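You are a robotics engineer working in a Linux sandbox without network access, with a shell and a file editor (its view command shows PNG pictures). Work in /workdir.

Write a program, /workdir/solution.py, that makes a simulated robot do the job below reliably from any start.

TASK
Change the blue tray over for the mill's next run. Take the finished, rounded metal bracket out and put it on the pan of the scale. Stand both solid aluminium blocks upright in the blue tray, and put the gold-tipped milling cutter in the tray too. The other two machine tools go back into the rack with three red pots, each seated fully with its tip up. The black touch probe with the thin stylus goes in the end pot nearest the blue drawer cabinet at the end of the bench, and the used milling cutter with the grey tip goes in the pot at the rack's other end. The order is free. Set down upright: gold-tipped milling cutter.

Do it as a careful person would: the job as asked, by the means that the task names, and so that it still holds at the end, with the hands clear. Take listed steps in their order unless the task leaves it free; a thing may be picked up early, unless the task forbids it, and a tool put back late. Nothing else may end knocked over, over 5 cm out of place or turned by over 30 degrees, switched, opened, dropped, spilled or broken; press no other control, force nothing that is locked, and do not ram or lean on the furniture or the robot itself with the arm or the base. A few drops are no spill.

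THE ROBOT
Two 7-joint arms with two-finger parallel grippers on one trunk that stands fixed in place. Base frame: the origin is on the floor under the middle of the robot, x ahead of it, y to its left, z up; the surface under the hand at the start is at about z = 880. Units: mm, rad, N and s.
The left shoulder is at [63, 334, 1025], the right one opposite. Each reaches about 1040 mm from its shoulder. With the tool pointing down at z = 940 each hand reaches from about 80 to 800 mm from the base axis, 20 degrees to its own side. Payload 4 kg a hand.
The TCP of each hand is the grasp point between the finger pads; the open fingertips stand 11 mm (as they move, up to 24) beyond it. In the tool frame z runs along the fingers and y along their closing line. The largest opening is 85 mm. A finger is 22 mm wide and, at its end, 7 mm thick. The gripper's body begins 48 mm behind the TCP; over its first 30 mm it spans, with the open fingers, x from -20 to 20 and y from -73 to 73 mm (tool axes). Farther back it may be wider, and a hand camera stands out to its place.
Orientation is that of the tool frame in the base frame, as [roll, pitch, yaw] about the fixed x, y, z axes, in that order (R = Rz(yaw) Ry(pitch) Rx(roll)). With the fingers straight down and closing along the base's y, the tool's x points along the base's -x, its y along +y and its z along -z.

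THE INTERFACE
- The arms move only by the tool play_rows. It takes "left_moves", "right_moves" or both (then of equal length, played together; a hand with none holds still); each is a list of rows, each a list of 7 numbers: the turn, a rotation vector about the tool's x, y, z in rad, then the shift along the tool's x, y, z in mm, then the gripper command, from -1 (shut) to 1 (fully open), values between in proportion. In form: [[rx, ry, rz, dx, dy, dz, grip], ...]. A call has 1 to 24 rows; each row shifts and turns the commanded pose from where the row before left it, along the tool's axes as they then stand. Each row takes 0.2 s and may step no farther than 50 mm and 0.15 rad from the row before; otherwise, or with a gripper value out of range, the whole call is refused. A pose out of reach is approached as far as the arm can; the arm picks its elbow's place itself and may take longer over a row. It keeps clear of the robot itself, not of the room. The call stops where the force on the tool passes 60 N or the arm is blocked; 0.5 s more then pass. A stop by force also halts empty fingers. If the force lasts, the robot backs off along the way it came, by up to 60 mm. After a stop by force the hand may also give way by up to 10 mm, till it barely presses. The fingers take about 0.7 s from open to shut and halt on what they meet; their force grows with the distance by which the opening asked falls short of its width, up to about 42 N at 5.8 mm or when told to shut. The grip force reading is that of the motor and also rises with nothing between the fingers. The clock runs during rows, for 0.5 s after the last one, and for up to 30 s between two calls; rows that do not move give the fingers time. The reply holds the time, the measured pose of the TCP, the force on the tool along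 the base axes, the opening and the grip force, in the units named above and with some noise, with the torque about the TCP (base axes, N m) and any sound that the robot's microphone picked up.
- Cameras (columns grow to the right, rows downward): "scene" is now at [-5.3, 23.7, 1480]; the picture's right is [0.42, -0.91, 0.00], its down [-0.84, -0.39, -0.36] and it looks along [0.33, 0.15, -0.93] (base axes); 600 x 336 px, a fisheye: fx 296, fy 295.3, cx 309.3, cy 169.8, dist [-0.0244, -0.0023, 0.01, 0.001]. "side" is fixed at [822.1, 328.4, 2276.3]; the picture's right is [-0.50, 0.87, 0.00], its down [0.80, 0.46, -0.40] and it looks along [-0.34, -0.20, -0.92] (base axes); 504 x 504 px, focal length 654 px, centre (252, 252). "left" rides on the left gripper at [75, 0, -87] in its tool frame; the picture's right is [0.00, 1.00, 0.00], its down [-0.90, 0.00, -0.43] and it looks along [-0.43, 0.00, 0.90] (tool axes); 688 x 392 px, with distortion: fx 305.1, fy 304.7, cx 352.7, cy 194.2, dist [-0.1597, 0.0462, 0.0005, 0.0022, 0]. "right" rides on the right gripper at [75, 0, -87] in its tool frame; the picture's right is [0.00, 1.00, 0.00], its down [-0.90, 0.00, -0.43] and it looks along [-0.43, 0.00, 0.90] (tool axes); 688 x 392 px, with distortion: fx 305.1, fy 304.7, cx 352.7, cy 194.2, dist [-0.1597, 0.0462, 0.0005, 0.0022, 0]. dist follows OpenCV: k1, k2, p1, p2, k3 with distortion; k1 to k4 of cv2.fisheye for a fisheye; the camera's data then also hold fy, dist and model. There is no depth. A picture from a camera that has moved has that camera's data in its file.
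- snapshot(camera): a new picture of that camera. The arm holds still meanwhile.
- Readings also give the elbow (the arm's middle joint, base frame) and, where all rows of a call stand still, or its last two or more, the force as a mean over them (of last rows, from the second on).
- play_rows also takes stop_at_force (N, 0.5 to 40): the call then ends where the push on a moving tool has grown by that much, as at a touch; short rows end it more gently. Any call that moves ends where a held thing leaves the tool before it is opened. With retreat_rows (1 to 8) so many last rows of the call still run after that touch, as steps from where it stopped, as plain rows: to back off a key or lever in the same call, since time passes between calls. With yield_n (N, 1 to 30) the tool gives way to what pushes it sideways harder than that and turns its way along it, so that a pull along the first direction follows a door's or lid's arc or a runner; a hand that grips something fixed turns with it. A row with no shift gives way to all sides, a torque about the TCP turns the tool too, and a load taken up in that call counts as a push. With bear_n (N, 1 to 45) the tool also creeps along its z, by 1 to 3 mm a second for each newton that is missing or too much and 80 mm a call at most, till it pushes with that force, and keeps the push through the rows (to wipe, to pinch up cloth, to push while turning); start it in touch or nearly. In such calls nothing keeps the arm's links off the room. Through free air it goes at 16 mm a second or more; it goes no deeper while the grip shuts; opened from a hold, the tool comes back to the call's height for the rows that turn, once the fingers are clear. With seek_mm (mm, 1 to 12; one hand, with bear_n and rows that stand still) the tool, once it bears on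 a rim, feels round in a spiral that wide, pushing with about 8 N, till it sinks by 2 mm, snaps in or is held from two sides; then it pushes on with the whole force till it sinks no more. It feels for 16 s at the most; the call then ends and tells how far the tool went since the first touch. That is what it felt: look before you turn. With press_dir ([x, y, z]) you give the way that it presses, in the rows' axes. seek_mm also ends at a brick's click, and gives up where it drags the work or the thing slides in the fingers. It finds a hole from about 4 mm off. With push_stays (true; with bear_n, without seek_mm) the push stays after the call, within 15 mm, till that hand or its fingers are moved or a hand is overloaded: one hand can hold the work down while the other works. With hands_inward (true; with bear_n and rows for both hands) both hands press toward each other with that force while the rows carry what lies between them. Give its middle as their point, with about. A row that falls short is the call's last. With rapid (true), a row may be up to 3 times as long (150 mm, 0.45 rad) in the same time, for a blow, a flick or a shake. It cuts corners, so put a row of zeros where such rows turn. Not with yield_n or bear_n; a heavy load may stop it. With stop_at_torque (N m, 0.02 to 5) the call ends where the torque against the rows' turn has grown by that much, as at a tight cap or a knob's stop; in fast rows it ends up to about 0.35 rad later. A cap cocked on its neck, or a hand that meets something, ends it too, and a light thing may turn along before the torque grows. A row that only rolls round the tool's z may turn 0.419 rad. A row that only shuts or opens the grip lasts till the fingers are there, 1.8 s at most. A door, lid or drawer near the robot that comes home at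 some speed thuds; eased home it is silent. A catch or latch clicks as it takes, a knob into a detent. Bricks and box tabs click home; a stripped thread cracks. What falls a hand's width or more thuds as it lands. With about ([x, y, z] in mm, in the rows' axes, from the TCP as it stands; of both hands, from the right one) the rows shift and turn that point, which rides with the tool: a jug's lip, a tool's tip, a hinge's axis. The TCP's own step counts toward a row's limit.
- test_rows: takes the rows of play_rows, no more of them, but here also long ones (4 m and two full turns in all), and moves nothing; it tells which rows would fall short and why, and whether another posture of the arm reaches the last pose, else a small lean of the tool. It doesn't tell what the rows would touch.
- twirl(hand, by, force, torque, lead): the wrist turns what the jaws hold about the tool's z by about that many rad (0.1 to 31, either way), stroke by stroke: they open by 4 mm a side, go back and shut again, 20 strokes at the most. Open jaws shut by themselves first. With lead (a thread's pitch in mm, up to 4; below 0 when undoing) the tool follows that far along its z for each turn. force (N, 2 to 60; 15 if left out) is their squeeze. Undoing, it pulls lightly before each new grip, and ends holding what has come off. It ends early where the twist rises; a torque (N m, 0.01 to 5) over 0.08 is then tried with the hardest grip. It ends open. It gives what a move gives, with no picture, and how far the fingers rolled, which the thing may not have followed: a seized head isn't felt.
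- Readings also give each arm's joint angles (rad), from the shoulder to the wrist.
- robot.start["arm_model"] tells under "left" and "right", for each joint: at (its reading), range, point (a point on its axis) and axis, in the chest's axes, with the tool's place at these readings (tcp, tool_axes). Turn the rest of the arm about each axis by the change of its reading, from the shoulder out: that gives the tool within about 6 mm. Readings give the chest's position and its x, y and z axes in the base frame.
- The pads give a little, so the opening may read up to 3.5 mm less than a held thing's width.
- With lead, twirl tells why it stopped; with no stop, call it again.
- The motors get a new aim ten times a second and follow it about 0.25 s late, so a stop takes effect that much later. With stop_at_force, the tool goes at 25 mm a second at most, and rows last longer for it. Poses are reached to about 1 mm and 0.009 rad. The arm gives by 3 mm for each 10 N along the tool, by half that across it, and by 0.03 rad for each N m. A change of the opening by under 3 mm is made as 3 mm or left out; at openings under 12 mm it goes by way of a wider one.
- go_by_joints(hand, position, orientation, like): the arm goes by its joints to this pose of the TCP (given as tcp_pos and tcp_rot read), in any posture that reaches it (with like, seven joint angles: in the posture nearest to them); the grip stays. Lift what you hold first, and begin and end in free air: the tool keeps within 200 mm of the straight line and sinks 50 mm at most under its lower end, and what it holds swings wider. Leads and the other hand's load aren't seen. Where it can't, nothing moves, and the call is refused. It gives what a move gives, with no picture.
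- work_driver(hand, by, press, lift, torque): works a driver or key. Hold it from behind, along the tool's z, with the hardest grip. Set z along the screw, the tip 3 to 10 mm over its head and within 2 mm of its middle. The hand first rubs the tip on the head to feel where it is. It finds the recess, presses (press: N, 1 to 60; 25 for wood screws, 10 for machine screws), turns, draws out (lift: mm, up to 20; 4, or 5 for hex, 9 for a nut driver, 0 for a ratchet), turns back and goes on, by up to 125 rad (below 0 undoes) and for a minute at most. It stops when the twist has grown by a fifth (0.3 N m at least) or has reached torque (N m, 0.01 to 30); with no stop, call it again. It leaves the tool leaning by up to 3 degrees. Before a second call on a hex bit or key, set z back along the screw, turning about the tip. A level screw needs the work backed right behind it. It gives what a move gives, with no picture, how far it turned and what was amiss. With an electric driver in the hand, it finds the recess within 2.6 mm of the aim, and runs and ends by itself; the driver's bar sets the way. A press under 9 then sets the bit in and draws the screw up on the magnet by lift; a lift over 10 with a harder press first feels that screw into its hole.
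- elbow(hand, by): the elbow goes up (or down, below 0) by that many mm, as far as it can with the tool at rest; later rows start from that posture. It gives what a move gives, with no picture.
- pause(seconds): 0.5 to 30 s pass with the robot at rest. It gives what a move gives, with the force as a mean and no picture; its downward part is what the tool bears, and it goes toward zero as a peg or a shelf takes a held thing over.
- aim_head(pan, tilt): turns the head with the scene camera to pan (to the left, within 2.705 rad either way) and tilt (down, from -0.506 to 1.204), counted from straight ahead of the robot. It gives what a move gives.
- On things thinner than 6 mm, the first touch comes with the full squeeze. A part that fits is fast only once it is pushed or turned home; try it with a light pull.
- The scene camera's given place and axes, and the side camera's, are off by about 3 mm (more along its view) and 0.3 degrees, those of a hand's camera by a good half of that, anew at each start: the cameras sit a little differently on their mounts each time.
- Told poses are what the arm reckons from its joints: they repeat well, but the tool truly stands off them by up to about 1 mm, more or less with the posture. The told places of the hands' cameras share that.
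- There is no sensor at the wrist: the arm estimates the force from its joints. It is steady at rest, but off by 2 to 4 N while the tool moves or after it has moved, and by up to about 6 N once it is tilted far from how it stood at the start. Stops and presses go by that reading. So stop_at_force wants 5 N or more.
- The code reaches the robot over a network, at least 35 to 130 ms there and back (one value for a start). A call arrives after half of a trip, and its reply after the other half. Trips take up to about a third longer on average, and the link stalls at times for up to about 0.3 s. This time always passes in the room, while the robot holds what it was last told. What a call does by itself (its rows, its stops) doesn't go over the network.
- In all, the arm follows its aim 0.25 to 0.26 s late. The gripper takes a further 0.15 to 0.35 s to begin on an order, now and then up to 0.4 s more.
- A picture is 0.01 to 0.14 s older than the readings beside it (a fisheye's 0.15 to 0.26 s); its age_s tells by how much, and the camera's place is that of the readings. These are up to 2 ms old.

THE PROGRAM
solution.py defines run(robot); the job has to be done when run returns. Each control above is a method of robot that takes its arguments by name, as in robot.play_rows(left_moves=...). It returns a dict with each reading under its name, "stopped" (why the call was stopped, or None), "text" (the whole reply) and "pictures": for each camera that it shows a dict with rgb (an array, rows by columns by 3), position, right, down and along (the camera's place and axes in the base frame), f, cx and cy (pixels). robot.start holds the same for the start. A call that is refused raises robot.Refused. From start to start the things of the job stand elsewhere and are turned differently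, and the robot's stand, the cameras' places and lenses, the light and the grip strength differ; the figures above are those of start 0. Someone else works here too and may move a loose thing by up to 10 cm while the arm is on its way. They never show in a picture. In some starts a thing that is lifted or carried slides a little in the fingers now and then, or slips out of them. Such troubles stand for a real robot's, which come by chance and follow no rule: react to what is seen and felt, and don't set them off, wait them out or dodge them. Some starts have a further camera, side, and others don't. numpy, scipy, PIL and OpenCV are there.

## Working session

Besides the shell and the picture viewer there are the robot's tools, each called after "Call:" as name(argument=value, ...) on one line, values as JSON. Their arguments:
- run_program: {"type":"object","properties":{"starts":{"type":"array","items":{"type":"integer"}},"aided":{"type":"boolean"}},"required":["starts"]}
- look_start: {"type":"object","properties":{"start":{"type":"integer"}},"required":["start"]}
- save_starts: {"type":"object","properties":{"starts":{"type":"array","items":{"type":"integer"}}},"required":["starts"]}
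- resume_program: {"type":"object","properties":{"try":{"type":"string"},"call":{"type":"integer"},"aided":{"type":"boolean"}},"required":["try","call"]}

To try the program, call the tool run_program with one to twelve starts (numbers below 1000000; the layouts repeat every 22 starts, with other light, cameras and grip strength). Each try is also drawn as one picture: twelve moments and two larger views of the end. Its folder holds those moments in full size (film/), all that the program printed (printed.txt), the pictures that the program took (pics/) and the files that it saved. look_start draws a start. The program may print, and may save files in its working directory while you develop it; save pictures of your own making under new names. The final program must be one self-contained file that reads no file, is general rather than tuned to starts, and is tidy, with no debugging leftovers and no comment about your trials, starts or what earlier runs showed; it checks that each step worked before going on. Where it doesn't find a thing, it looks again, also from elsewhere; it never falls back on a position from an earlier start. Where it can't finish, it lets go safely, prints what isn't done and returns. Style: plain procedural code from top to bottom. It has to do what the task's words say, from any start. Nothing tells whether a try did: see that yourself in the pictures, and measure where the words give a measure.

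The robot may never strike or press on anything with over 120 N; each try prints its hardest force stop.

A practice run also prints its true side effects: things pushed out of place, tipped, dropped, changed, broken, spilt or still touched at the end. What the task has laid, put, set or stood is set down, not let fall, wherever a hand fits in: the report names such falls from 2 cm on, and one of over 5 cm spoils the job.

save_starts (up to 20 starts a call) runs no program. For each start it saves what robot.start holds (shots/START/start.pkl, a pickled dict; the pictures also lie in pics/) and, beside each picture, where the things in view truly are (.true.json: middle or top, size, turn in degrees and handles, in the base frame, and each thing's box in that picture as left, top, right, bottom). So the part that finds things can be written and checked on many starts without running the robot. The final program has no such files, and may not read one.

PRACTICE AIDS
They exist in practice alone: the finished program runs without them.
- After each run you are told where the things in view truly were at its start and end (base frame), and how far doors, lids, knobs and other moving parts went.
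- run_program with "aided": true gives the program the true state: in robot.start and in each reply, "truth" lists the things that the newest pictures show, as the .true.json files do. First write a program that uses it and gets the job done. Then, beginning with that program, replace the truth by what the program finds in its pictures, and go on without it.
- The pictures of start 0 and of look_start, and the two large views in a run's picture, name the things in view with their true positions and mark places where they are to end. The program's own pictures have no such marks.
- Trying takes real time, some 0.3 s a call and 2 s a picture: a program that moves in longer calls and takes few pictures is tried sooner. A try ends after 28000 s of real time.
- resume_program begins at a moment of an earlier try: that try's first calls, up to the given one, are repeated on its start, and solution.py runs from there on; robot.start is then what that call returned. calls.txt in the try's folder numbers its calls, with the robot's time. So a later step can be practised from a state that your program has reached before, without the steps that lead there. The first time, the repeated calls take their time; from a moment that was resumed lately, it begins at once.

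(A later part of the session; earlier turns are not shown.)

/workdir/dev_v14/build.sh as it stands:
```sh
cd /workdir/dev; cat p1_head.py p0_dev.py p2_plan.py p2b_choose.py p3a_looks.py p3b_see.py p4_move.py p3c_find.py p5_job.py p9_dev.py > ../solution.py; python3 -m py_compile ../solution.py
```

Call:
run_program(starts=[221,223,225,226], aided=true)

```text
start 221: the program ran to its end; ended at 639 s after 236 calls; force stops 0; side effects: none; picture: runs/018_start221/film.png
truly, at the start (base frame, mm): milled bracket middle [470.0, -83.0, 932.0], turned 90.0 degrees; parts scale pan top [480.0, 447.0, 985.0], turned 90.0 degrees; aluminium block middle [214.0, 128.0, 930.0], turned -85.0 degrees; parts tray top [470.0, -83.0, 884.0], turned 92.0 degrees; aluminium block middle [456.0, 148.0, 930.0], turned 0.0 degrees; used milling cutter middle [704.0, -9.0, 951.0], turned 100.0 degrees; right tool rack pot top [240.0, -30.0, 892.0], turned 90.0 degrees; touch probe middle [634.0, 192.0, 958.0], turned 151.0 degrees; left tool rack pot top [240.0, -270.0, 892.0], turned 90.0 degrees; gold-tipped milling cutter middle [240.0, -150.0, 964.0], turned 90.0 degrees; parts tray middle [470.0, -83.0, 910.0], turned 92.0 degrees; parts scale middle [500.0, 447.0, 1090.0], turned 90.0 degrees; oil brush middle [280.0, -500.0, 979.0], turned 90.0 degrees
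truly, at the end (base frame, mm): milled bracket middle [476.0, -99.0, 932.0], turned 90.0 degrees; parts scale pan top [480.0, 447.0, 985.0], turned 90.0 degrees; aluminium block middle [214.0, 128.0, 930.0], turned -85.0 degrees; parts tray top [471.0, -109.0, 884.0], turned 93.0 degrees; aluminium block middle [456.0, 148.0, 930.0], turned 0.0 degrees; used milling cutter middle [239.0, -30.0, 964.0], turned 97.0 degrees; right tool rack pot top [240.0, -30.0, 892.0], turned 90.0 degrees; touch probe middle [316.0, 138.0, 906.0], turned 35.0 degrees; left tool rack pot top [240.0, -270.0, 892.0], turned 90.0 degrees; gold-tipped milling cutter middle [240.0, -150.0, 964.0], turned 90.0 degrees; oil brush middle [280.0, -500.0, 979.0], turned 90.0 degrees; measuring jug middle [300.0, -700.0, 952.0], turned 110.0 degrees; brush pot middle [280.0, -500.0, 935.0], turned 90.0 degrees; lid middle [310.0, -910.0, 1063.0], turned 90.0 degrees
truly, parts that move: height gauge slider slides from 0 (shut) to 160 (open) mm: 2.3 at the start, 2.3 to 2.3 on the way, 2.3 at the end; parts scale tare button slides from 0 (shut) to 2 (open) mm: -0 at the start, -0 to -0 on the way, -0 at the end
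136    !! dropped used [687.73  -9.78 972.  ]
262    !! dropped probe [ 590.44  137.46 1012.  ]
330      !! fallen probe score 0.49 share 1.00 [792.61  90.69   2.02   1.76   0.  ] err [ 1. -0.  0.] -0.04
394      !! swing probe score 0.29 share 0.62 [787.21 147.94   2.29   0.44  -0.18] err [-5.  9.  2.] -0.12
456      !! fallen probe score 0.52 share 0.93 [800.51 209.64   2.56   1.78   0.  ] err [ 2. -0. -0.] -0.02
528      !! swing probe score 0.33 share 0.50 [708.35 303.66  -2.89   0.06  -0.68] err [-24.   4.   4.] -0.08
610      !! fallen probe score 0.45 share 1.00 [356.43  71.4    2.11   1.75   0.  ] err [ 1. -1.  0.] -0.05
Not done: bracket, first block, second block, probe, gold
sim 639 s, real 704 s, 40 pictures usl usl prr prl prl prl prl prl

start 223: the program ran to its end; ended at 672 s after 264 calls; force stops 0; side effects: none; picture: runs/018_start223/film.png
truly, at the start (base frame, mm): milled bracket middle [470.0, 2.0, 932.0], turned 90.0 degrees; parts scale pan top [480.0, 532.0, 985.0], turned 90.0 degrees; aluminium block middle [289.0, 268.0, 930.0], turned -32.0 degrees; parts tray top [470.0, 2.0, 884.0], turned 92.0 degrees; aluminium block middle [446.0, 236.0, 930.0], turned 94.0 degrees; used milling cutter middle [694.0, 55.0, 951.0], turned -5.0 degrees; right tool rack pot top [240.0, 20.0, 892.0], turned 90.0 degrees; touch probe middle [550.0, 254.0, 958.0], turned -143.0 degrees; left tool rack pot top [240.0, -220.0, 892.0], turned 90.0 degrees; gold-tipped milling cutter middle [240.0, -100.0, 964.0], turned 90.0 degrees; parts tray middle [470.0, 2.0, 910.0], turned 92.0 degrees; parts scale middle [500.0, 532.0, 1090.0], turned 90.0 degrees; oil brush middle [280.0, -450.0, 979.0], turned 90.0 degrees
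truly, at the end (base frame, mm): milled bracket middle [480.0, -5.0, 932.0], turned 90.0 degrees; parts scale pan top [480.0, 532.0, 985.0], turned 90.0 degrees; aluminium block middle [289.0, 268.0, 930.0], turned -32.0 degrees; parts tray top [501.0, -4.0, 884.0], turned 89.0 degrees; aluminium block middle [446.0, 236.0, 930.0], turned 94.0 degrees; used milling cutter middle [239.0, 21.0, 964.0], turned 89.0 degrees; right tool rack pot top [240.0, 20.0, 892.0], turned 90.0 degrees; touch probe middle [240.0, -220.0, 971.0], turned -110.0 degrees; left tool rack pot top [240.0, -220.0, 892.0], turned 90.0 degrees; gold-tipped milling cutter middle [240.0, -100.0, 964.0], turned 90.0 degrees; measuring jug middle [300.0, -650.0, 952.0], turned 110.0 degrees; oil brush middle [280.0, -450.0, 979.0], turned 90.0 degrees; lid middle [310.0, -860.0, 1063.0], turned 90.0 degrees; brush pot middle [280.0, -450.0, 935.0], turned 90.0 degrees; coolant concentrate bottle middle [310.0, -860.0, 974.0], turned 90.0 degrees
truly, parts that move: height gauge slider slides from 0 (shut) to 160 (open) mm: 2.3 at the start, 2.3 to 2.3 on the way, 2.3 at the end; parts scale tare button slides from 0 (shut) to 2 (open) mm: -0 at the start, -0 to -0 on the way, -0 at the end
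146    !! dropped used [321.65  26.92 988.  ]
solution.py:1517: RuntimeWarning: invalid value encountered in arccos
  log('    ', what, name, 'score %.2f share %.2f' % (fit['score'], fit['share']), fit['pose'][[0, 1, 3, 4, 5]], *(['err', (fit['pose'][:3] + axes_of(fit['pose'])[:, 2] * t[0]['size'][2] / 2 - t[0]['centre']).round(), '%.2f' % (np.arccos(axes_of(fit['pose'])[2, 2]) - np.radians(t[0].get('tilt', 0)))] if t else []))
199      !! fallen used score 0.14 share 0.98 [589.41 133.42  -1.21   0.36   0.  ] err [229.  97.   9.] -0.37
239      !! fallen used score 0.48 share 1.00 [321.11  25.77  -0.24   0.72   0.  ] err [-3.  2.  3.] -0.02
300      !! swing used score 0.48 share 0.84 [346.22  17.34  -0.23   0.29   0.  ] err [-2.  1.  0.] -0.01
442    !! dropped probe [ 509.78  195.16 1020.  ]
491      !! fallen probe score 0.46 share 1.00 [508.98 121.7   -1.     1.75   0.  ] err [-2.  0.  1.] -0.05
554      !! swing probe score 0.34 share 0.57 [554.04  46.69  -1.    -0.03  -0.03] err [  4. -10.   5.] -0.13
Not done: bracket, first block, second block, gold
sim 672 s, real 753 s, 43 pictures usl usl usr prl prl prr

start 225: the program ran to its end; ended at 639 s after 258 calls; force stops 0; side effects: none; picture: runs/018_start225/film.png
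truly, at the start (base frame, mm): milled bracket middle [572.0, -100.0, 932.0], turned 90.0 degrees; parts scale pan top [582.0, 430.0, 985.0], turned 90.0 degrees; aluminium block middle [239.0, 239.0, 930.0], turned 119.0 degrees; parts tray top [572.0, -100.0, 884.0], turned 92.0 degrees; aluminium block middle [372.0, 53.0, 930.0], turned -76.0 degrees; used milling cutter middle [737.0, 4.0, 951.0], turned -99.0 degrees; right tool rack pot top [240.0, 20.0, 892.0], turned 90.0 degrees; touch probe middle [637.0, 146.0, 958.0], turned -170.0 degrees; left tool rack pot top [240.0, -220.0, 892.0], turned 90.0 degrees; gold-tipped milling cutter middle [240.0, -100.0, 964.0], turned 90.0 degrees; oil brush middle [280.0, -450.0, 979.0], turned 90.0 degrees; brush pot middle [280.0, -450.0, 935.0], turned 90.0 degrees; oil dish middle [450.0, -430.0, 898.0], turned 90.0 degrees; measuring jug middle [300.0, -650.0, 952.0], turned 110.0 degrees; parts tray middle [572.0, -100.0, 910.0], turned 92.0 degrees; parts scale middle [602.0, 430.0, 1090.0], turned 90.0 degrees
truly, at the end (base frame, mm): milled bracket middle [574.0, -100.0, 932.0], turned 90.0 degrees; parts scale pan top [582.0, 430.0, 985.0], turned 90.0 degrees; aluminium block middle [239.0, 239.0, 930.0], turned 119.0 degrees; parts tray top [575.0, -100.0, 884.0], turned 92.0 degrees; aluminium block middle [372.0, 54.0, 930.0], turned -76.0 degrees; used milling cutter middle [238.0, 20.0, 964.0], turned -87.0 degrees; right tool rack pot top [240.0, 20.0, 892.0], turned 90.0 degrees; touch probe middle [239.0, -218.0, 971.0], turned -112.0 degrees; left tool rack pot top [240.0, -220.0, 892.0], turned 90.0 degrees; gold-tipped milling cutter middle [240.0, -100.0, 964.0], turned 90.0 degrees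; measuring jug middle [300.0, -650.0, 952.0], turned 110.0 degrees; oil brush middle [280.0, -450.0, 979.0], turned 90.0 degrees; lid middle [310.0, -860.0, 1063.0], turned 90.0 degrees; brush pot middle [280.0, -450.0, 935.0], turned 90.0 degrees; coolant concentrate bottle middle [310.0, -860.0, 974.0], turned 90.0 degrees
truly, parts that move: parts scale tare button slides from 0 (shut) to 2 (open) mm: -0 at the start, -0 to -0 on the way, -0 at the end
156    !! dropped used [ 652.8     5.81 1012.  ]
234      !! fallen used score 0.48 share 1.00 [616.29   4.81  -0.12   0.42   0.  ] err [ 1. -1.  2.] -0.02
295      !! swing used score 0.42 share 0.86 [664.11  -1.03  -0.09  -0.1   -0.  ] err [13. -2. -4.] -0.34
358      !! fallen used score 0.47 share 1.00 [346.19 -94.64   0.08   1.22   0.  ] err [ 2. -1.  2.] 0.01
414      !! swing used score 0.47 share 0.70 [395.78 -73.5   -0.05   0.26   0.22] err [ 0. -2.  0.] -0.01
560    !! dropped probe [ 442.47  -34.44 1012.  ]
Not done: bracket, first block, second block, gold
sim 639 s, real 685 s, 46 pictures usl usr usl usr usr prr prr

start 226: the program ran to its end; ended at 873 s after 298 calls; force stops 0; side effects: none; picture: runs/018_start226/film.png
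truly, at the start (base frame, mm): milled bracket middle [470.0, -113.0, 932.0], turned 90.0 degrees; parts scale pan top [480.0, 417.0, 985.0], turned 90.0 degrees; aluminium block middle [279.0, 76.0, 930.0], turned 90.0 degrees; parts tray top [470.0, -113.0, 884.0], turned 92.0 degrees; aluminium block middle [468.0, 117.0, 930.0], turned 0.0 degrees; used milling cutter middle [642.0, -17.0, 951.0], turned -171.0 degrees; right tool rack pot top [240.0, -80.0, 892.0], turned 90.0 degrees; touch probe middle [616.0, 122.0, 958.0], turned -11.0 degrees; left tool rack pot top [240.0, -320.0, 892.0], turned 90.0 degrees; gold-tipped milling cutter middle [240.0, -200.0, 964.0], turned 90.0 degrees; parts tray middle [470.0, -113.0, 910.0], turned 92.0 degrees; parts scale middle [500.0, 417.0, 1090.0], turned 90.0 degrees
truly, at the end (base frame, mm): milled bracket middle [470.0, -112.0, 932.0], turned 91.0 degrees; parts scale pan top [480.0, 417.0, 985.0], turned 90.0 degrees; aluminium block middle [279.0, 76.0, 930.0], turned 90.0 degrees; parts tray top [469.0, -110.0, 884.0], turned 93.0 degrees; aluminium block middle [468.0, 117.0, 930.0], turned 0.0 degrees; used milling cutter middle [392.0, 4.0, 941.0], turned -133.0 degrees; right tool rack pot top [240.0, -80.0, 892.0], turned 90.0 degrees; touch probe middle [315.0, -91.0, 906.0], turned 17.0 degrees; left tool rack pot top [240.0, -320.0, 892.0], turned 90.0 degrees; gold-tipped milling cutter middle [240.0, -200.0, 964.0], turned 90.0 degrees; oil brush middle [280.0, -550.0, 979.0], turned 90.0 degrees; brush pot middle [280.0, -550.0, 935.0], turned 90.0 degrees; measuring jug middle [300.0, -750.0, 952.0], turned 110.0 degrees; lid middle [310.0, -960.0, 1063.0], turned 90.0 degrees
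truly, parts that move: height gauge slider slides from 0 (shut) to 160 (open) mm: 2.3 at the start, 2.3 to 2.3 on the way, 2.3 at the end; parts scale tare button slides from 0 (shut) to 2 (open) mm: -0 at the start, -0 to -0 on the way, -0 at the end; height gauge power button slides from 0 (shut) to 4 (open) mm: -0 at the start, -0 to -0 on the way, -0 at the end
140    !! dropped used [483.14 -42.29 972.  ]
222    !! dropped probe [ 348.87 -191.58 1012.  ]
281      !! fallen probe score 0.43 share 1.00 [224.11 -50.48  -0.86   0.48   0.  ] err [-67.  13.  67.] -1.31
412      !! fallen probe score 0.27 share 1.00 [262.54 -32.04  -2.08   0.46   0.  ] err [-69.  29.  67.] -1.34
454      !! fallen probe score 0.44 share 1.00 [ 320.44 -166.38    1.61    1.78    0.  ] err [ 3.  1. -0.] -0.02
Not done: bracket, first block, second block, used, probe, gold
sim 873 s, real 937 s, 42 pictures usl prr prl prl prr prl prr prr
```

```bash
cd /workdir && sh dev/build.sh && wc -l solution.py dev/p*.py && cat dev/p1_head.py dev/p0_dev.py dev/p9_dev.py
```

```text
  1493 solution.py
    41 dev/p0_dev.py
   108 dev/p1_head.py
   392 dev/p2_plan.py
   123 dev/p2b_choose.py
    47 dev/p3_truth.py
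   108 dev/p3a_looks.py
   214 dev/p3b_see.py
   197 dev/p3c_find.py
    74 dev/p4_move.py
   227 dev/p5_job.py
    27 dev/p8_drop.py
     9 dev/p9_dev.py
  3060 total
"""Change the blue tray over: bracket onto the scale, blocks and gold cutter into the tray, other tools into the rack.

Lengths are in mm, angles in rad, places in the base frame. A thing is a dict: its kind and the pose of its foot
(x, y, z, yaw, tilt, roll), with xy, z and yaw also by name.
"""
from itertools import product

import cv2
import numpy as np
from scipy.spatial.transform import Rotation

HANDS = ("left", "right")
UP = np.array([0.0, 0.0, 1.0])
BENCH = 880.0
TRAY_FLOOR = BENCH + 4
POT_FLOOR = BENCH + 13
POT_RIM = BENCH + 46
PAN = BENCH + 105
POT_PITCH = 120.0

# Bulk of each kind in its own axes: middle x, y, half length, half width, corner radius, bottom, top.
HOLDER = [(0, 0, 23, 23, 23, 0, 32), (0, 0, 31.5, 31.5, 31.5, 32, 53), (0, 0, 20, 20, 20, 53, 95)]
BULK = {
    "scale": [(30, 0, 170, 160, 0, 0, 104), (-142, 0, 14, 18, 0, 0, 320), (-140, 0, 20, 90, 0, 312, 418)],
    "tray": [(0, 100.5, 154, 4, 0, 0, 60), (0, -100.5, 154, 4, 0, 0, 60),
             (150.5, 0, 4, 104, 0, 0, 60), (-150.5, 0, 4, 104, 0, 0, 60)],
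    "rack": [(0, 0, 190, 50, 0, 0, 10)] + [(x, 0, 36.5, 36.5, 36.5, 10, 45) for x in (-POT_PITCH, 0, POT_PITCH)],
    "bracket": [(0, 0, 64, 33, 0, 0, 22), (0, 0, 60, 18, 0, 22, 46), (30, 0, 30, 8, 0, 46, 72),
                (42, 0, 13, 8, 0, 72, 91)],
    "block": [(0, 0, 65, 35, 0, 0, 100)],
    "gold": HOLDER + [(0, 0, 7, 7, 7, 95, 142)],
    "used": HOLDER + [(0, 0, 7, 7, 7, 95, 142)],
    "probe": HOLDER + [(0, 0, 16, 16, 16, 95, 120), (0, 0, 2, 2, 2, 120, 156)],
}
TOOLS = ("gold", "used", "probe")
HEAD_MAST = (0, 0, 0, 55, 45, 30, 800, 1560)
CLUTTER_TOP = BENCH + 215
FAR_CLUTTER_TOP = BENCH + 400

# Balls that cover the hand behind its fingers, in tool axes: x, y, z, radius.
HAND_BALLS = np.array([
    (0, 0, -68, 20), (0, 0, -108, 40), (0, 0, -145, 42), (0, 0, -185, 42), (0, 0, -225, 42), (0, 0, -268, 48),
    (80, 0, -92, 26), (64, 24, -136, 30), (64, -24, -136, 30), (-40, 0, -86, 20), (-40, 0, -112, 20),
    (0, 52, -80, 21), (0, -52, -80, 21)], float)

# Ways to take each kind: lean of the hand from straight down, grip point along the thing's x and over its foot, cost.
SLANTED = [(0.62, 0, 85, 6), (0.78, 0, 84, 8), (0.95, 0, 84, 11), (1.15, 0, 83, 15)]
GRIPS = {
    "block": [(0.0, 0, 78, 0), (0.26, 0, 79, 3), (0.52, 0, 81, 6), (0.68, 0, 86, 9)],
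    "bracket": [(0.0, 8, 77, 0), (0.26, 8, 78, 3), (0.52, 8, 79, 6), (0.78, 8, 80, 9)],
    "gold": SLANTED + [(0.0, 0, 99, 25), (0.35, 0, 97, 25)],
    "used": SLANTED + [(0.0, 0, 99, 25), (0.35, 0, 97, 25)],
    "probe": SLANTED,
}
FALLEN_GRIP = 85.0
HOIST = 110.0
HANGING_TILT = 0.55
HEADROOM = 32.0
STANDOFF = 105.0
RELEASE = 22.0
LEAST_MARGIN = 8.0
VIA_SPREAD = np.array([0.3, 0.25, 0.3, 0.25, 0.2, 0.2, 0.1])
WEIGHT = {"block": 24.5, "bracket": 10.5, "gold": 9.0, "used": 9.0, "probe": 9.0}
WIDTH = {"block": 70.0, "bracket": 16.0, "gold": 42.0, "used": 42.0, "probe": 42.0}

# Weights of the links in N: the joints that each lies between (7 is the TCP), how far along, and the weight.
LINK_WEIGHTS = [(1, 3, 0.24, 11.4), (1, 3, 0.78, 11.4), (3, 5, 0.24, 9.1), (3, 5, 0.87, 6.6),
                (5, 7, 0.15, 6.6), (5, 7, 0.44, 4.9), (5, 7, 0.68, 9.8)]
TORQUE_LIMITS = np.array([34.3, 34.3, 34.3, 34.3, 8.0, 8.0, 8.0])

# Where each kind belongs: the thing that takes it, the height of its foot, and spots on that thing with their cost.
HOMES = {
    "bracket": ("scale", PAN, [(0, 0, 0), (0, -55, 2), (22, -55, 3), (-22, -55, 3)]),
    "block": ("tray", TRAY_FLOOR, [(u, v, abs(v) / 4) for u in (-97, 97) for v in (0, -14, 14)]),
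    "gold": ("tray", TRAY_FLOOR, [(0, 0, 0), (0, -40, 2), (0, 40, 2)]),
    "probe": ("rack", POT_FLOOR, [(-POT_PITCH, 0, 0)]),
    "used": ("rack", POT_FLOOR, [(POT_PITCH, 0, 0)]),
}
BLOCKS = ("first block", "second block")
ORDER = ("bracket", *BLOCKS, "used", "probe", "gold")
PAN_HALF = np.array([110.0, 148.0])
TRAY_HALF = np.array([150.0, 100.0])
FAIR_MERIT = -4.0
MOST_TRANSFERS = 24

# For each kind: the spacing of the places tried in a picture, and the score from which a fit is believed.
SEARCH_STEP = {"scale": 16, "tray": 16, "rack": 16, "block": 10, "bracket": 8, "gold": 6, "used": 6, "probe": 6}
SURE = {"scale": 0.42, "tray": 0.48, "rack": 0.42, "block": 0.5, "bracket": 0.33, "gold": 0.42, "used": 0.42,
        "probe": 0.41}
NAMES = ("scale", "tray", "rack", "gold", "probe", *BLOCKS, "used", "bracket")
WORKSPACE = np.array([[580.0, 0.0], [430.0, 850.0]])
FIXTURES = ("scale", "rack")
LOOKOUTS = np.array(list(product((420.0, 780.0), (-420.0, 0.0, 380.0))))
STRAY = 130.0
PIVOT = 70.0
SURE_FALLEN = 0.3
FALLEN_TILTS = (1.83, 1.52, 1.2, 0.9, 0.6)
WOOD = np.array([0.15, 0.0, -0.2])
FOCUS = np.array([-97.0, 0.0, 273.0])

now = {}
arms = {}
world = {}
landmarks = {}
ruled_out = {name: [] for name in NAMES}
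given_up = set()
setbacks = {hand: [] for hand in HANDS}
grip_order = {hand: 1.0 for hand in HANDS}


import pickle, time
np.set_printoptions(precision=2, suppress=True, linewidth=220)
DATA, LOG = [], []
def log(*a):
    line = ' '.join(str(x) for x in a); LOG.append('%.0f %s' % (now.get('time', 0), line))
    if '!!' in line: print(LOG[-1][:150])
def st(h, tag):
    log('    ', tag, pose_of(h)[0], 'F', now[h + '_force'], 'w', now[h + '_gripper_width'], now[h + '_grip_force'], now['stopped'] or '', now.get('sound') or '')
    if now['stopped'] and 'as much as' not in now['stopped']: log('   !! stop', tag, now['stopped'])
def record(camera):
    import inspect
    pic = {k: v for k, v in now['pictures'][camera].items() if k != 'rgb'}
    pic['png'] = cv2.imencode('.png', np.ascontiguousarray(now['pictures'][camera]['rgb']))[1]
    f = inspect.stack()[2]; tag = f.function + ' ' + str(f.frame.f_locals.get('name', '') if f.function != 'survey' else '')
    log('  pic', len(DATA), camera, tag)
    DATA.append(dict(tag=tag.strip(), cam=camera, now={k: v for k, v in now.items() if k not in ('pictures', 'text', 'truth')}, pic=pic, truth=now.get('truth'), world=dict(world), grip=dict(grip_order)))
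def note(what, name, fit):
    if fit['score'] == -1: return log('    ', what, name, 'nothing')
    W = true_world(now['truth']) if now.get('truth') else {}
    e = [fit['pose'][:3] - W[m]['pose'][:3] for m in W if kind_of(m) == kind_of(name)]
    log('    ', what, name, 'score %.2f share %.2f' % (fit['score'], fit['share']), fit['pose'], *(['err', min(e, key=np.linalg.norm)] if e else []))
def true_world(tr):
    W = {}; pots = {}; blocks = []
    for t in tr:
        n = t['name']; p = np.array(t.get('centre', t.get('top'))[:2], float); y = np.radians(t.get('yaw', 0)); z = t.get('foot_top_z', [880])[0]; tilt = np.radians(t.get('tilt', 0))
        if n == 'milled bracket': W['bracket'] = make_thing('bracket', *p, z, y - np.pi, tilt)
        elif n == 'aluminium block': blocks.append(make_thing('block', *p, z, y, tilt))
        elif n == 'parts scale pan': W['scale'] = make_thing('scale', *p, 880., y - np.pi / 2)
        elif n == 'parts tray': W['tray'] = make_thing('tray', *p, 880., y)
        elif n == 'touch probe': W['probe'] = make_thing('probe', *p, z, 0, tilt)
        elif n == 'used milling cutter': W['used'] = make_thing('used', *p, z, 0, tilt)
        elif n == 'gold-tipped milling cutter': W['gold'] = make_thing('gold', *p, z, 0, tilt)
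        elif 'rack pot' in n: pots[n[0]] = p
    if pots: W['rack'] = make_thing('rack', *np.mean([p + [0, 120 if k == 'l' else -120] for k, p in pots.items()], 0), 880., np.pi / 2)
    pairs = sorted((np.linalg.norm(b['xy'] - world[n]['xy']) if n in world else 130, i, n) for i, b in enumerate(blocks) for n in BLOCKS)
    taken = set()
    for d, i, n in pairs:
        if i not in taken and n not in W: W[n] = blocks[i]; taken.add(i)
    return W


job = run
def run(robot):
    t0 = time.time()
    try: job(robot)
    finally:
        print('sim %.0f s, real %.0f s, %d pictures' % (now['time'], time.time() - t0, len(DATA)), ' '.join(l.split()[2][:2] + l.split()[3 + (l.split()[3] == 'block')][0] for l in LOG if ' == ' in l))
        pickle.dump(DATA, open('data.pkl', 'wb')); open('log.txt', 'w').write('\n'.join(LOG))
```

```bash
cd /workdir && cat dev/p2_plan.py
```

```text
# ---------------------------------------------------------------- geometry

def turn_z(angle):
    return Rotation.from_rotvec(np.multiply.outer(angle, UP)).as_matrix()


def grid(*ranges):
    return np.array(list(product(*ranges)), float)


def wrap(angle, period=2 * np.pi):
    return (angle + period / 2) % period - period / 2


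def hand_axes(heading, lean=0.0):
    """Tool axes with the fingers leaning from straight down toward the heading and the camera on that side."""
    return turn_z(heading) @ Rotation.from_rotvec([0, -lean, 0]).as_matrix() @ np.diag([1.0, -1.0, -1.0])


def make_thing(kind, x, y, z, yaw=0.0, tilt=0.0, roll=0.0):
    pose = np.array([x, y, z, yaw, tilt, roll], float)
    return {"kind": kind, "pose": pose, "xy": pose[:2], "z": z, "yaw": yaw, "close": False}


def axes_of(poses):
    return Rotation.from_euler("ZYX", poses[..., 3:]).as_matrix()


def spot_on(thing, x, y=0.0):
    return thing["xy"] + turn_z(thing["yaw"])[:2, :2] @ [x, y]


def middle_of(thing):
    return spot_on(thing, PIVOT * np.sin(thing["pose"][4]))


def stands(thing):
    return abs(thing["pose"][4]) < 0.18


def solids_of(things):
    """Upright rounded boxes, a row each: x, y, yaw, half length, half width, corner radius, bottom, top."""
    solids = []
    for thing in things:
        lean = np.eye(3) if stands(thing) else axes_of(thing["pose"] * [0, 0, 0, 0, 1, 1])
        for x, y, hx, hy, corner, low, top in BULK[thing["kind"]]:
            (x, y, z), (hx, hy, hz) = lean @ [x, y, (low + top) / 2], np.abs(lean) @ [hx, hy, (top - low) / 2]
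            solids.append((*spot_on(thing, x, y), thing["yaw"], hx, hy, corner if stands(thing) else 0,
                           thing["z"] + z - hz, thing["z"] + z + hz))
    return np.array(solids).reshape(-1, 8)


def clutter_beside(things):
    """Solids that stand for whatever is on the bench to the left and right of the job's things."""
    sideways = np.concatenate([skin(thing)[:, 1] for thing in things])
    left, right = sideways.max() + 20, sideways.min() - 100
    near = [(760, y, 0, 600, 500, 0, BENCH, CLUTTER_TOP) for y in (left + 500, right - 500)]
    far = [(900, y, 0, 460, 500, 0, BENCH, FAR_CLUTTER_TOP) for y in (max(left, 500) + 500, min(right, -500) - 500)]
    return np.array(near + far)


def flat_distance(points, solid):
    x, y, yaw, hx, hy, corner = solid[:6]
    dx, dy = points[..., 0] - x, points[..., 1] - y
    u = np.abs(dx * np.cos(yaw) + dy * np.sin(yaw)) - hx + corner
    v = np.abs(dy * np.cos(yaw) - dx * np.sin(yaw)) - hy + corner
    return np.hypot(np.maximum(u, 0), np.maximum(v, 0)) + np.minimum(np.maximum(u, v), 0) - corner


def distance(points, solids):
    nearest = np.full(points.shape[:-1], 500.0)
    for solid in solids:
        flat = flat_distance(points, solid)
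        high = np.maximum(solid[6] - points[..., 2], points[..., 2] - solid[7])
        gap = np.hypot(np.maximum(flat, 0), np.maximum(high, 0)) + np.minimum(np.maximum(flat, high), 0)
        nearest = np.minimum(nearest, gap)
    return nearest


def skin(thing):
    """Points on the edges of a thing's bulk."""
    points = []
    for x, y, hx, hy, corner, low, top in BULK[thing["kind"]]:
        if corner:
            rim = [(hx * np.cos(a), hx * np.sin(a)) for a in np.arange(8) * np.pi / 4]
        else:
            rim = [(hx * u, hy * v) for u in (-1, -0.5, 0, 0.5, 1) for v in (-1, 1)] + [(hx, 0), (-hx, 0)]
        points += [(x + u, y + v, z) for u, v in rim for z in (low, top)]
    return points @ axes_of(thing["pose"]).T + thing["pose"][:3]


# ---------------------------------------------------------------- arm model

def make_arm(start, hand):
    arm = {key: np.array(start["arm_model"][hand][key], float)
           for key in ("at", "range", "point", "axis", "tcp", "tool_axes")}
    arm["axis"] /= np.linalg.norm(arm["axis"], axis=1, keepdims=True)
    arm["cross"] = np.cross(np.eye(3), arm["axis"][:, None])
    arm["chest"] = np.array(start["chest position"], float)
    points, axes, tcp, tool = (part[0] for part in frames(arm, np.zeros((1, 7))))
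    arm.update(shoulder=points[1], lengths=np.diff([*points[1::2, 2], tcp[2]]), signs=np.sign(axes[::2, 2]), rest=tool)
    return arm


def frames(arm, postures):
    """Joint points, joint axes, TCP and tool axes for each posture."""
    turn, shift = np.tile(np.eye(3), (len(postures), 1, 1)), arm["chest"]
    points, axes = [], []
    for angle, point, axis, cross in zip((postures - arm["at"]).T, arm["point"], arm["axis"], arm["cross"]):
        points.append(turn @ point + shift)
        axes.append(turn @ axis)
        angle = angle[:, None, None]
        turn = turn @ (np.eye(3) + np.sin(angle) * cross + (1 - np.cos(angle)) * (cross @ cross))
        shift = points[-1] - turn @ point
    return np.stack(points, 1), np.stack(axes, 1), turn @ arm["tcp"] + shift, turn @ arm["tool_axes"].T


def settle(arm, postures, places, tools, rounds=2):
    """Least joint motion to the poses, as the arm makes it in rows. Gives the postures and the miss in mm."""
    for done in range(rounds + 1):
        points, axes, tcp, tool = frames(arm, postures)
        error = np.hstack([(places - tcp) / 300, np.cross(tool, tools, axis=1).sum(2) / 2])
        if done == rounds:
            return postures, np.linalg.norm(error, axis=1) * 300
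        rates = np.concatenate([np.cross(axes, tcp[:, None] - points) / 300, axes], 2)
        pull = np.linalg.solve(rates.transpose(0, 2, 1) @ rates + 1e-3 * np.eye(6), error[..., None])
        postures = postures + np.clip((rates @ pull)[..., 0], -0.3, 0.3)


def joint_room(arm, postures):
    """How far the postures keep from the joints' ends and from a stretched elbow."""
    room = np.minimum(postures - arm["range"][:, 0], arm["range"][:, 1] - postures).min(-1)
    return np.minimum(room, postures[..., 3] - 0.3)


def strain(arm, postures, weight):
    """The largest share of its holding torque that any joint needs with that weight in the hand."""
    points, axes, tcp, _ = frames(arm, postures)
    chain = np.concatenate([points, tcp[:, None]], 1)
    torques = np.zeros_like(postures)
    for first, last, share, newtons in LINK_WEIGHTS + [(5, 7, 1.0, weight)]:
        lever = (chain[:, first] + share * (chain[:, last] - chain[:, first]))[:, None] - points
        moment = newtons / 1000 * (lever[..., 0] * axes[..., 1] - lever[..., 1] * axes[..., 0])
        torques[:, :first + 2] += moment[:, :first + 2]
    return (np.abs(torques) / TORQUE_LIMITS).max(1)


def zyz(turns, flip):
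    middle = flip * np.arccos(np.clip(turns[:, 2, 2], -1, 1))
    first = np.arctan2(flip * turns[:, 1, 2], flip * turns[:, 0, 2])
    return first, middle, np.arctan2(flip * turns[:, 2, 1], -flip * turns[:, 2, 0])


def postures_for(arm, places, tools, swivels=(-0.9, -0.6, -0.3, 0.0, 0.3, 0.6, 0.9)):
    """Postures that reach the poses, with the elbow swung from its top place. Gives the pose numbers and postures."""
    number, swivel, flip = (a.ravel() for a in np.meshgrid(np.arange(len(places)), swivels, (1, -1), indexing="ij"))
    upper, fore, hand = arm["lengths"]
    reach = places[number] - hand * tools[number, :, 2] - arm["shoulder"]
    far = np.linalg.norm(reach, axis=1, keepdims=True)
    along = reach / far
    side = np.cross(UP, along)
    side /= np.linalg.norm(side, axis=1, keepdims=True) + 1e-9
    hinge = np.cos(swivel)[:, None] * side + np.sin(swivel)[:, None] * np.cross(along, side)
    rise = np.arccos(np.clip((upper ** 2 + far ** 2 - fore ** 2) / (2 * upper * far), -1, 1))
    bend = np.arccos(np.clip((far[:, 0] ** 2 - upper ** 2 - fore ** 2) / (2 * upper * fore), -1, 1))
    bone = np.cos(rise) * along + np.sin(rise) * np.cross(along, hinge)
    shoulder = np.stack([np.cross(hinge, bone), hinge, bone], 2)
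    elbow = shoulder @ Rotation.from_rotvec(np.outer(bend, [0, 1, 0])).as_matrix()
    wrist = elbow.transpose(0, 2, 1) @ tools[number] @ arm["rest"].T
    postures = np.stack([*zyz(shoulder, flip), bend, *zyz(wrist, 1)], 1)
    postures[:, ::2] *= arm["signs"]
    postures, miss = settle(arm, postures, places[number], tools[number], 5)
    postures = wrap(postures)
    good = (miss < 0.5) & (joint_room(arm, postures) > 0.08)
    return number[good], postures[good]


def finger_balls(opening):
    half, tip = opening / 2, 24 - 13 * (opening / 85) ** 3
    pads = [(x, half + 4, tip - back, 5) for x in (-7, 7) for back in (4, 18, 32)]
    balls = np.array(pads + [(0, half + 12, tip - 48, 17), (0, 0.6 * half + 28, tip - 70, 18)])
    return np.vstack([balls, balls * [1, -1, 1, 1]])


def link_balls(points):
    """Middles and radii of balls that cover the upper arm and the forearm."""
    middles = [points[:, 1] + t * (points[:, 3] - points[:, 1]) for t in np.linspace(0.25, 1, 6)]
    middles += [points[:, 3] + t * (points[:, 5] - points[:, 3]) for t in np.linspace(0.14, 1, 7)]
    return np.stack(middles, 1), np.array([52.0] * 5 + [62.0] + [50.0] * 6 + [56.0])


def carried(tcp, tool, points):
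    return tcp[:, None] + points[..., :3] @ tool.transpose(0, 2, 1)


def arm_solids(arm, posture):
    points, _, tcp, tool = frames(arm, np.array([posture], float))
    links, radii = link_balls(points)
    balls = [*zip(links[0], radii), (arm["shoulder"], 65), (arm["shoulder"] - 90 * UP, 60)]
    balls += [(tcp[0] - back * tool[0, :, 2], radius) for back, radius in ((30, 65), (120, 90), (220, 45))]
    return np.array([(x, y, 0, r, r, r, z - r, z + r) for (x, y, z), r in balls])


def clearance(arm, postures, solids, opening=85.0, target=()):
    """Free space round the arm in each posture. The fingers may touch the target, the rest may come near it."""
    points, _, tcp, tool = frames(arm, postures)
    links, radii = link_balls(points)
    body, fingers = carried(tcp, tool, HAND_BALLS), carried(tcp, tool, finger_balls(opening))
    gaps = [np.minimum(distance(links, solids), links[..., 2] - BENCH - 60) - radii,
            np.min([distance(body, solids), distance(body, target) + 25, body[..., 2] - BENCH], 0) - HAND_BALLS[:, 3],
            np.minimum(distance(fingers, solids), fingers[..., 2] - BENCH + 3) + 6 - finger_balls(opening)[:, 3]]
    return np.hstack(gaps).min(1)


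# ---------------------------------------------------------------- planning

def sweep(arm, postures, places, tools, shift, turn, steps, solids, opening=85.0, target=(), load=None, weight=0.0):
    """Follow a straight shift and a turn (a rotation vector). Gives the end postures and the least margin in mm."""
    margin = np.full(len(postures), 100.0)
    for share in np.arange(1, steps + 1) / steps:
        place, tool = places + share * shift, Rotation.from_rotvec(share * turn).as_matrix() @ tools
        postures, miss = settle(arm, postures, place, tool)
        margin = np.minimum(margin, clearance(arm, postures, solids, opening, target))
        margin = np.minimum(margin, np.where(miss < 2, 200 * (joint_room(arm, postures) - 0.04), -100.0))
        spare = 1 - strain(arm, postures, weight)
        margin = np.minimum(margin, np.where(spare > -0.008, LEAST_MARGIN + 200 * spare, -100.0))
        if load is not None:
            margin = np.minimum(margin, distance(carried(place, tool, load), solids).min(1) + 8)
    return postures, margin


def grips_on(thing):
    """Poses of the hand that hold the thing, with the cost of each."""
    if stands(thing):
        headings = np.arange(12) * np.pi / 6 if thing["kind"] in TOOLS else (0, np.pi)
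        grips = [((x, 0, z), hand_axes(heading, lean), cost)
                 for lean, x, z, cost in GRIPS[thing["kind"]] for heading in headings]
    else:
        grips = [(turn_z(roll) @ [-short, 0, FALLEN_GRIP], hand_axes(roll, max(thing["pose"][4] + lean, 0.62)),
                  short + 5 * abs(roll) + 15 * abs(lean - 0.3))
                 for lean, roll, short in product((0.3, 0.5, 0.1, -0.1), (0, -0.3, 0.3, -0.6, 0.6), (3, 10))]
    places, tools, costs = (np.array(part) for part in zip(*grips))
    axes = axes_of(thing["pose"])
    return places @ axes.T + thing["pose"][:3], axes @ tools, costs


def room_for_fingers(thing):
    """The opening that needs free room. A fallen tool rolls aside, so the fingers can squeeze in beside it."""
    return 85.0 if stands(thing) else 30.0


def carry_level(thing, route, solids):
    """The lowest height for the thing's foot at which it passes over all low things beside the route."""
    line = np.vstack([np.linspace(a, b, 20) for a, b in zip(route, route[1:])])
    radius = 32 if thing["kind"] in TOOLS and stands(thing) else 74
    tops = [s[7] for s in solids if s[7] < CLUTTER_TOP and flat_distance(line, s).min() < radius + 20]
    return max(tops + [BENCH]) + HEADROOM + thing["z"] - skin(thing)[:, 2].min()


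def routes_to(thing, goal, solids):
    """Ways to the goal, a row each: corner x, y, carrying height, the pose at the end, and the cost."""
    middle, ahead = (thing["xy"] + goal["xy"]) / 2, goal["xy"] - thing["xy"]
    aside = np.array([-ahead[1], ahead[0]]) / max(np.linalg.norm(ahead), 1)
    turns = wrap(goal["yaw"] - thing["yaw"], goal["period"]) + goal["period"] * np.arange(-8, 9)
    routes = []
    for bow in (0, -110, 110):
        corner = middle + bow * aside
        level = max(carry_level(thing, [thing["xy"], corner, goal["xy"]], solids), goal["z"] + HEADROOM)
        cost = goal["cost"] + abs(bow) / 30 + (level - BENCH) / 40
        routes += [(*corner, level, *goal["pose"][:3], thing["yaw"] + turn, 0, 0, cost + 1.5 * abs(turn))
                   for turn in turns if abs(turn) < 3.3]
    return routes


def waypoints(thing, routes):
    """The thing's poses on each route: where it is, lifted, at the corner, over the goal, and set down."""
    start, end = thing["pose"], routes[:, None, 3:9]
    poses = start + (end - start) * np.array([0, 0, 0.5, 1, 1])[:, None]
    poses[:, 2, :2] = routes[:, :2]
    poses[:, 1:4, 2] = routes[:, 2:3]
    return poses


def carry_margins(arm, postures, places, tools, thing, solids, least):
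    """End posture and least margin of each carry through six poses of the hand: the waypoints, then drawn back."""
    margins, alive, ends = np.full(len(postures), 30.0), np.arange(len(postures)), postures.copy()
    loads = (skin(thing) - places[:, :1]) @ tools[:, 0]
    for leg, steps in enumerate((3, 10, 10, 3, 3)):
        place, tool = places[alive, leg], tools[alive, leg]
        turn = Rotation.from_matrix(tools[alive, leg + 1] @ tool.transpose(0, 2, 1)).as_rotvec()
        ends[alive], margin = sweep(arm, ends[alive], place, tool, places[alive, leg + 1] - place, turn, steps, solids,
                                    min(WIDTH[thing["kind"]] + RELEASE * (leg > 2), 85),
                                    load=loads[alive] if leg in (1, 2) else None,
                                    weight=WEIGHT[thing["kind"]] * (leg < 4))
        margins[alive] = np.minimum(margins[alive], margin)
        alive = alive[margin > least]
        if not len(alive):
            break
    return ends, margins


def best_carry(arm, postures, places, tools, costs, thing, goals, solids, least=LEAST_MARGIN):
    """Try the routes from each gripping posture, the cheapest first. Gives the best one, or None."""
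    routes = np.array([route for goal in goals for route in routes_to(thing, goal, solids)])
    poses = waypoints(thing, routes)[:, [0, 1, 2, 3, 4, 4]]
    turns = axes_of(poses.reshape(-1, 6)).reshape(-1, 6, 3, 3) @ axes_of(thing["pose"]).T
    ways = poses[..., :3] + np.einsum("rwij,gj->grwi", turns, places - thing["pose"][:3])
    pointing = np.einsum("rwij,gj->grwi", turns, tools[..., 2])
    ways[:, :, 5] -= STANDOFF * pointing[:, :, 5]
    wrists = (ways - arm["lengths"][2] * pointing)[:, :, 1:5]
    span = np.linalg.norm(wrists - arm["shoulder"], axis=3)
    within_reach = (span < arm["lengths"][:2].sum() - 10) & (span > 245) & (wrists[..., 2] > BENCH + 115)
    number, route = np.nonzero(within_reach.all(2))
    cost = costs[number] + routes[route, 9]
    order, best = np.argsort(cost), None
    for first in range(0, min(len(order), 12000), 400):
        some = order[first:first + 400]
        if best and (best["merit"] > 30 - cost[some[0]] or first >= 4000):
            break
        ends, margins = carry_margins(arm, postures[number[some]], ways[number[some], route[some]],
                                      turns[route[some]] @ tools[number[some], None], thing, solids, least)
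        for i, end, margin in zip(some, ends, margins):
            if margin > least and (not best or margin - cost[i] > best["merit"]):
                best = {"number": number[i], "route": routes[route[i]], "end": end, "merit": margin - cost[i]}
    return best


def best_hoist(arm, postures, costs, thing, solids):
    """The gripping posture from which the hand best goes straight up with the thing, or None."""
    _, _, places, tools = frames(arm, postures)
    margins = sweep(arm, postures, places, tools, HOIST * UP, np.zeros(3), 3, solids, room_for_fingers(thing),
                    weight=WEIGHT[thing["kind"]])[1]
    merits = np.where(margins > LEAST_MARGIN, np.minimum(margins, 30) - costs, -np.inf)
    return {"number": merits.argmax(), "route": None, "merit": merits.max()} if np.isfinite(merits.max()) else None


def plan_transfer(arm, thing, goals, solids, failed):
    """The best way for one arm to take the thing to one of the goals, or None. Grips that have failed cost more.

    A fallen tool swings in the fingers, so for that only the lift is planned.
    """
    places, tools, costs = grips_on(thing)
    back = STANDOFF * tools[:, :, 2]
    costs = costs + 8 * sum(np.linalg.norm(places - back - place, axis=1) < 15 for place in failed) ** 2
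    grip, above = postures_for(arm, places - back, tools)
    if not len(grip):
        return None
    holding, margin = sweep(arm, above, (places - back)[grip], tools[grip], back[grip], np.zeros(3), 4, solids,
                            room_for_fingers(thing), solids_of([thing]))
    good = margin > (LEAST_MARGIN if stands(thing) else 0)
    if not good.any():
        return None
    grip, above, holding = grip[good], above[good], holding[good]
    costs = costs[grip] + np.maximum(30 - margin[good], 0) + np.abs(above[:, [2, 4]]).sum(1)
    if stands(thing):
        carry = best_carry(arm, holding, places[grip], tools[grip], costs, thing, goals, solids)
    else:
        carry = best_hoist(arm, holding, costs, thing, solids)
    return carry and dict(carry, grip=grip[carry["number"]], start=above[carry["number"]])


def joint_paths_margin(arm, paths, solids, opening, steps=14):
    """The least clearance of each path; a path is a row of postures with straight joint motion between them."""
    shares = (np.arange(1, steps + 1) / steps)[:, None]
    samples = paths[:, :-1, None] + shares * np.diff(paths, axis=1)[:, :, None]
    samples = samples.reshape(-1, 7)
    height = frames(arm, samples)[2][:, 2] - (BENCH + 110)
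    return np.minimum(clearance(arm, samples, solids, opening), height).reshape(len(paths), -1).min(1)


def plan_joint_path(arm, start, end, solids):
    """Postures that lead the open, empty hand from start to end with room to spare, or None."""
    wanted = min(45.0, *(clearance(arm, np.array([start, end]), solids) - 2))
    direct = np.array([[start, end]])
    if joint_paths_margin(arm, direct, solids, 85.0, 40)[0] >= wanted:
        return direct[0]
    random, best = np.random.default_rng(0), (min(LEAST_MARGIN, wanted), None)
    for shares in ([0.5], [0.3, 0.7], [0.15, 0.5, 0.85]):
        vias = start + np.outer(shares, end - start) + random.normal(size=(300, len(shares), 7)) * VIA_SPREAD
        vias[..., 3] -= 0.2
        vias[..., 5] += 0.2
        vias = np.clip(vias, arm["range"][:, 0] + 0.1, arm["range"][:, 1] - 0.1)
        paths = np.concatenate([np.tile(start, (300, 1, 1)), vias, np.tile(end, (300, 1, 1))], 1)
        margins = np.minimum(joint_paths_margin(arm, paths, solids, 85.0), wanted)
        pick = np.argmax(margins - 2 * np.abs(np.diff(paths, axis=1))[..., :6].sum((1, 2)))
        if margins[pick] >= best[0]:
            best = (margins[pick], paths[pick])
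        if best[0] >= wanted - 5 and best[1] is not None:
            break
    return best[1]
```

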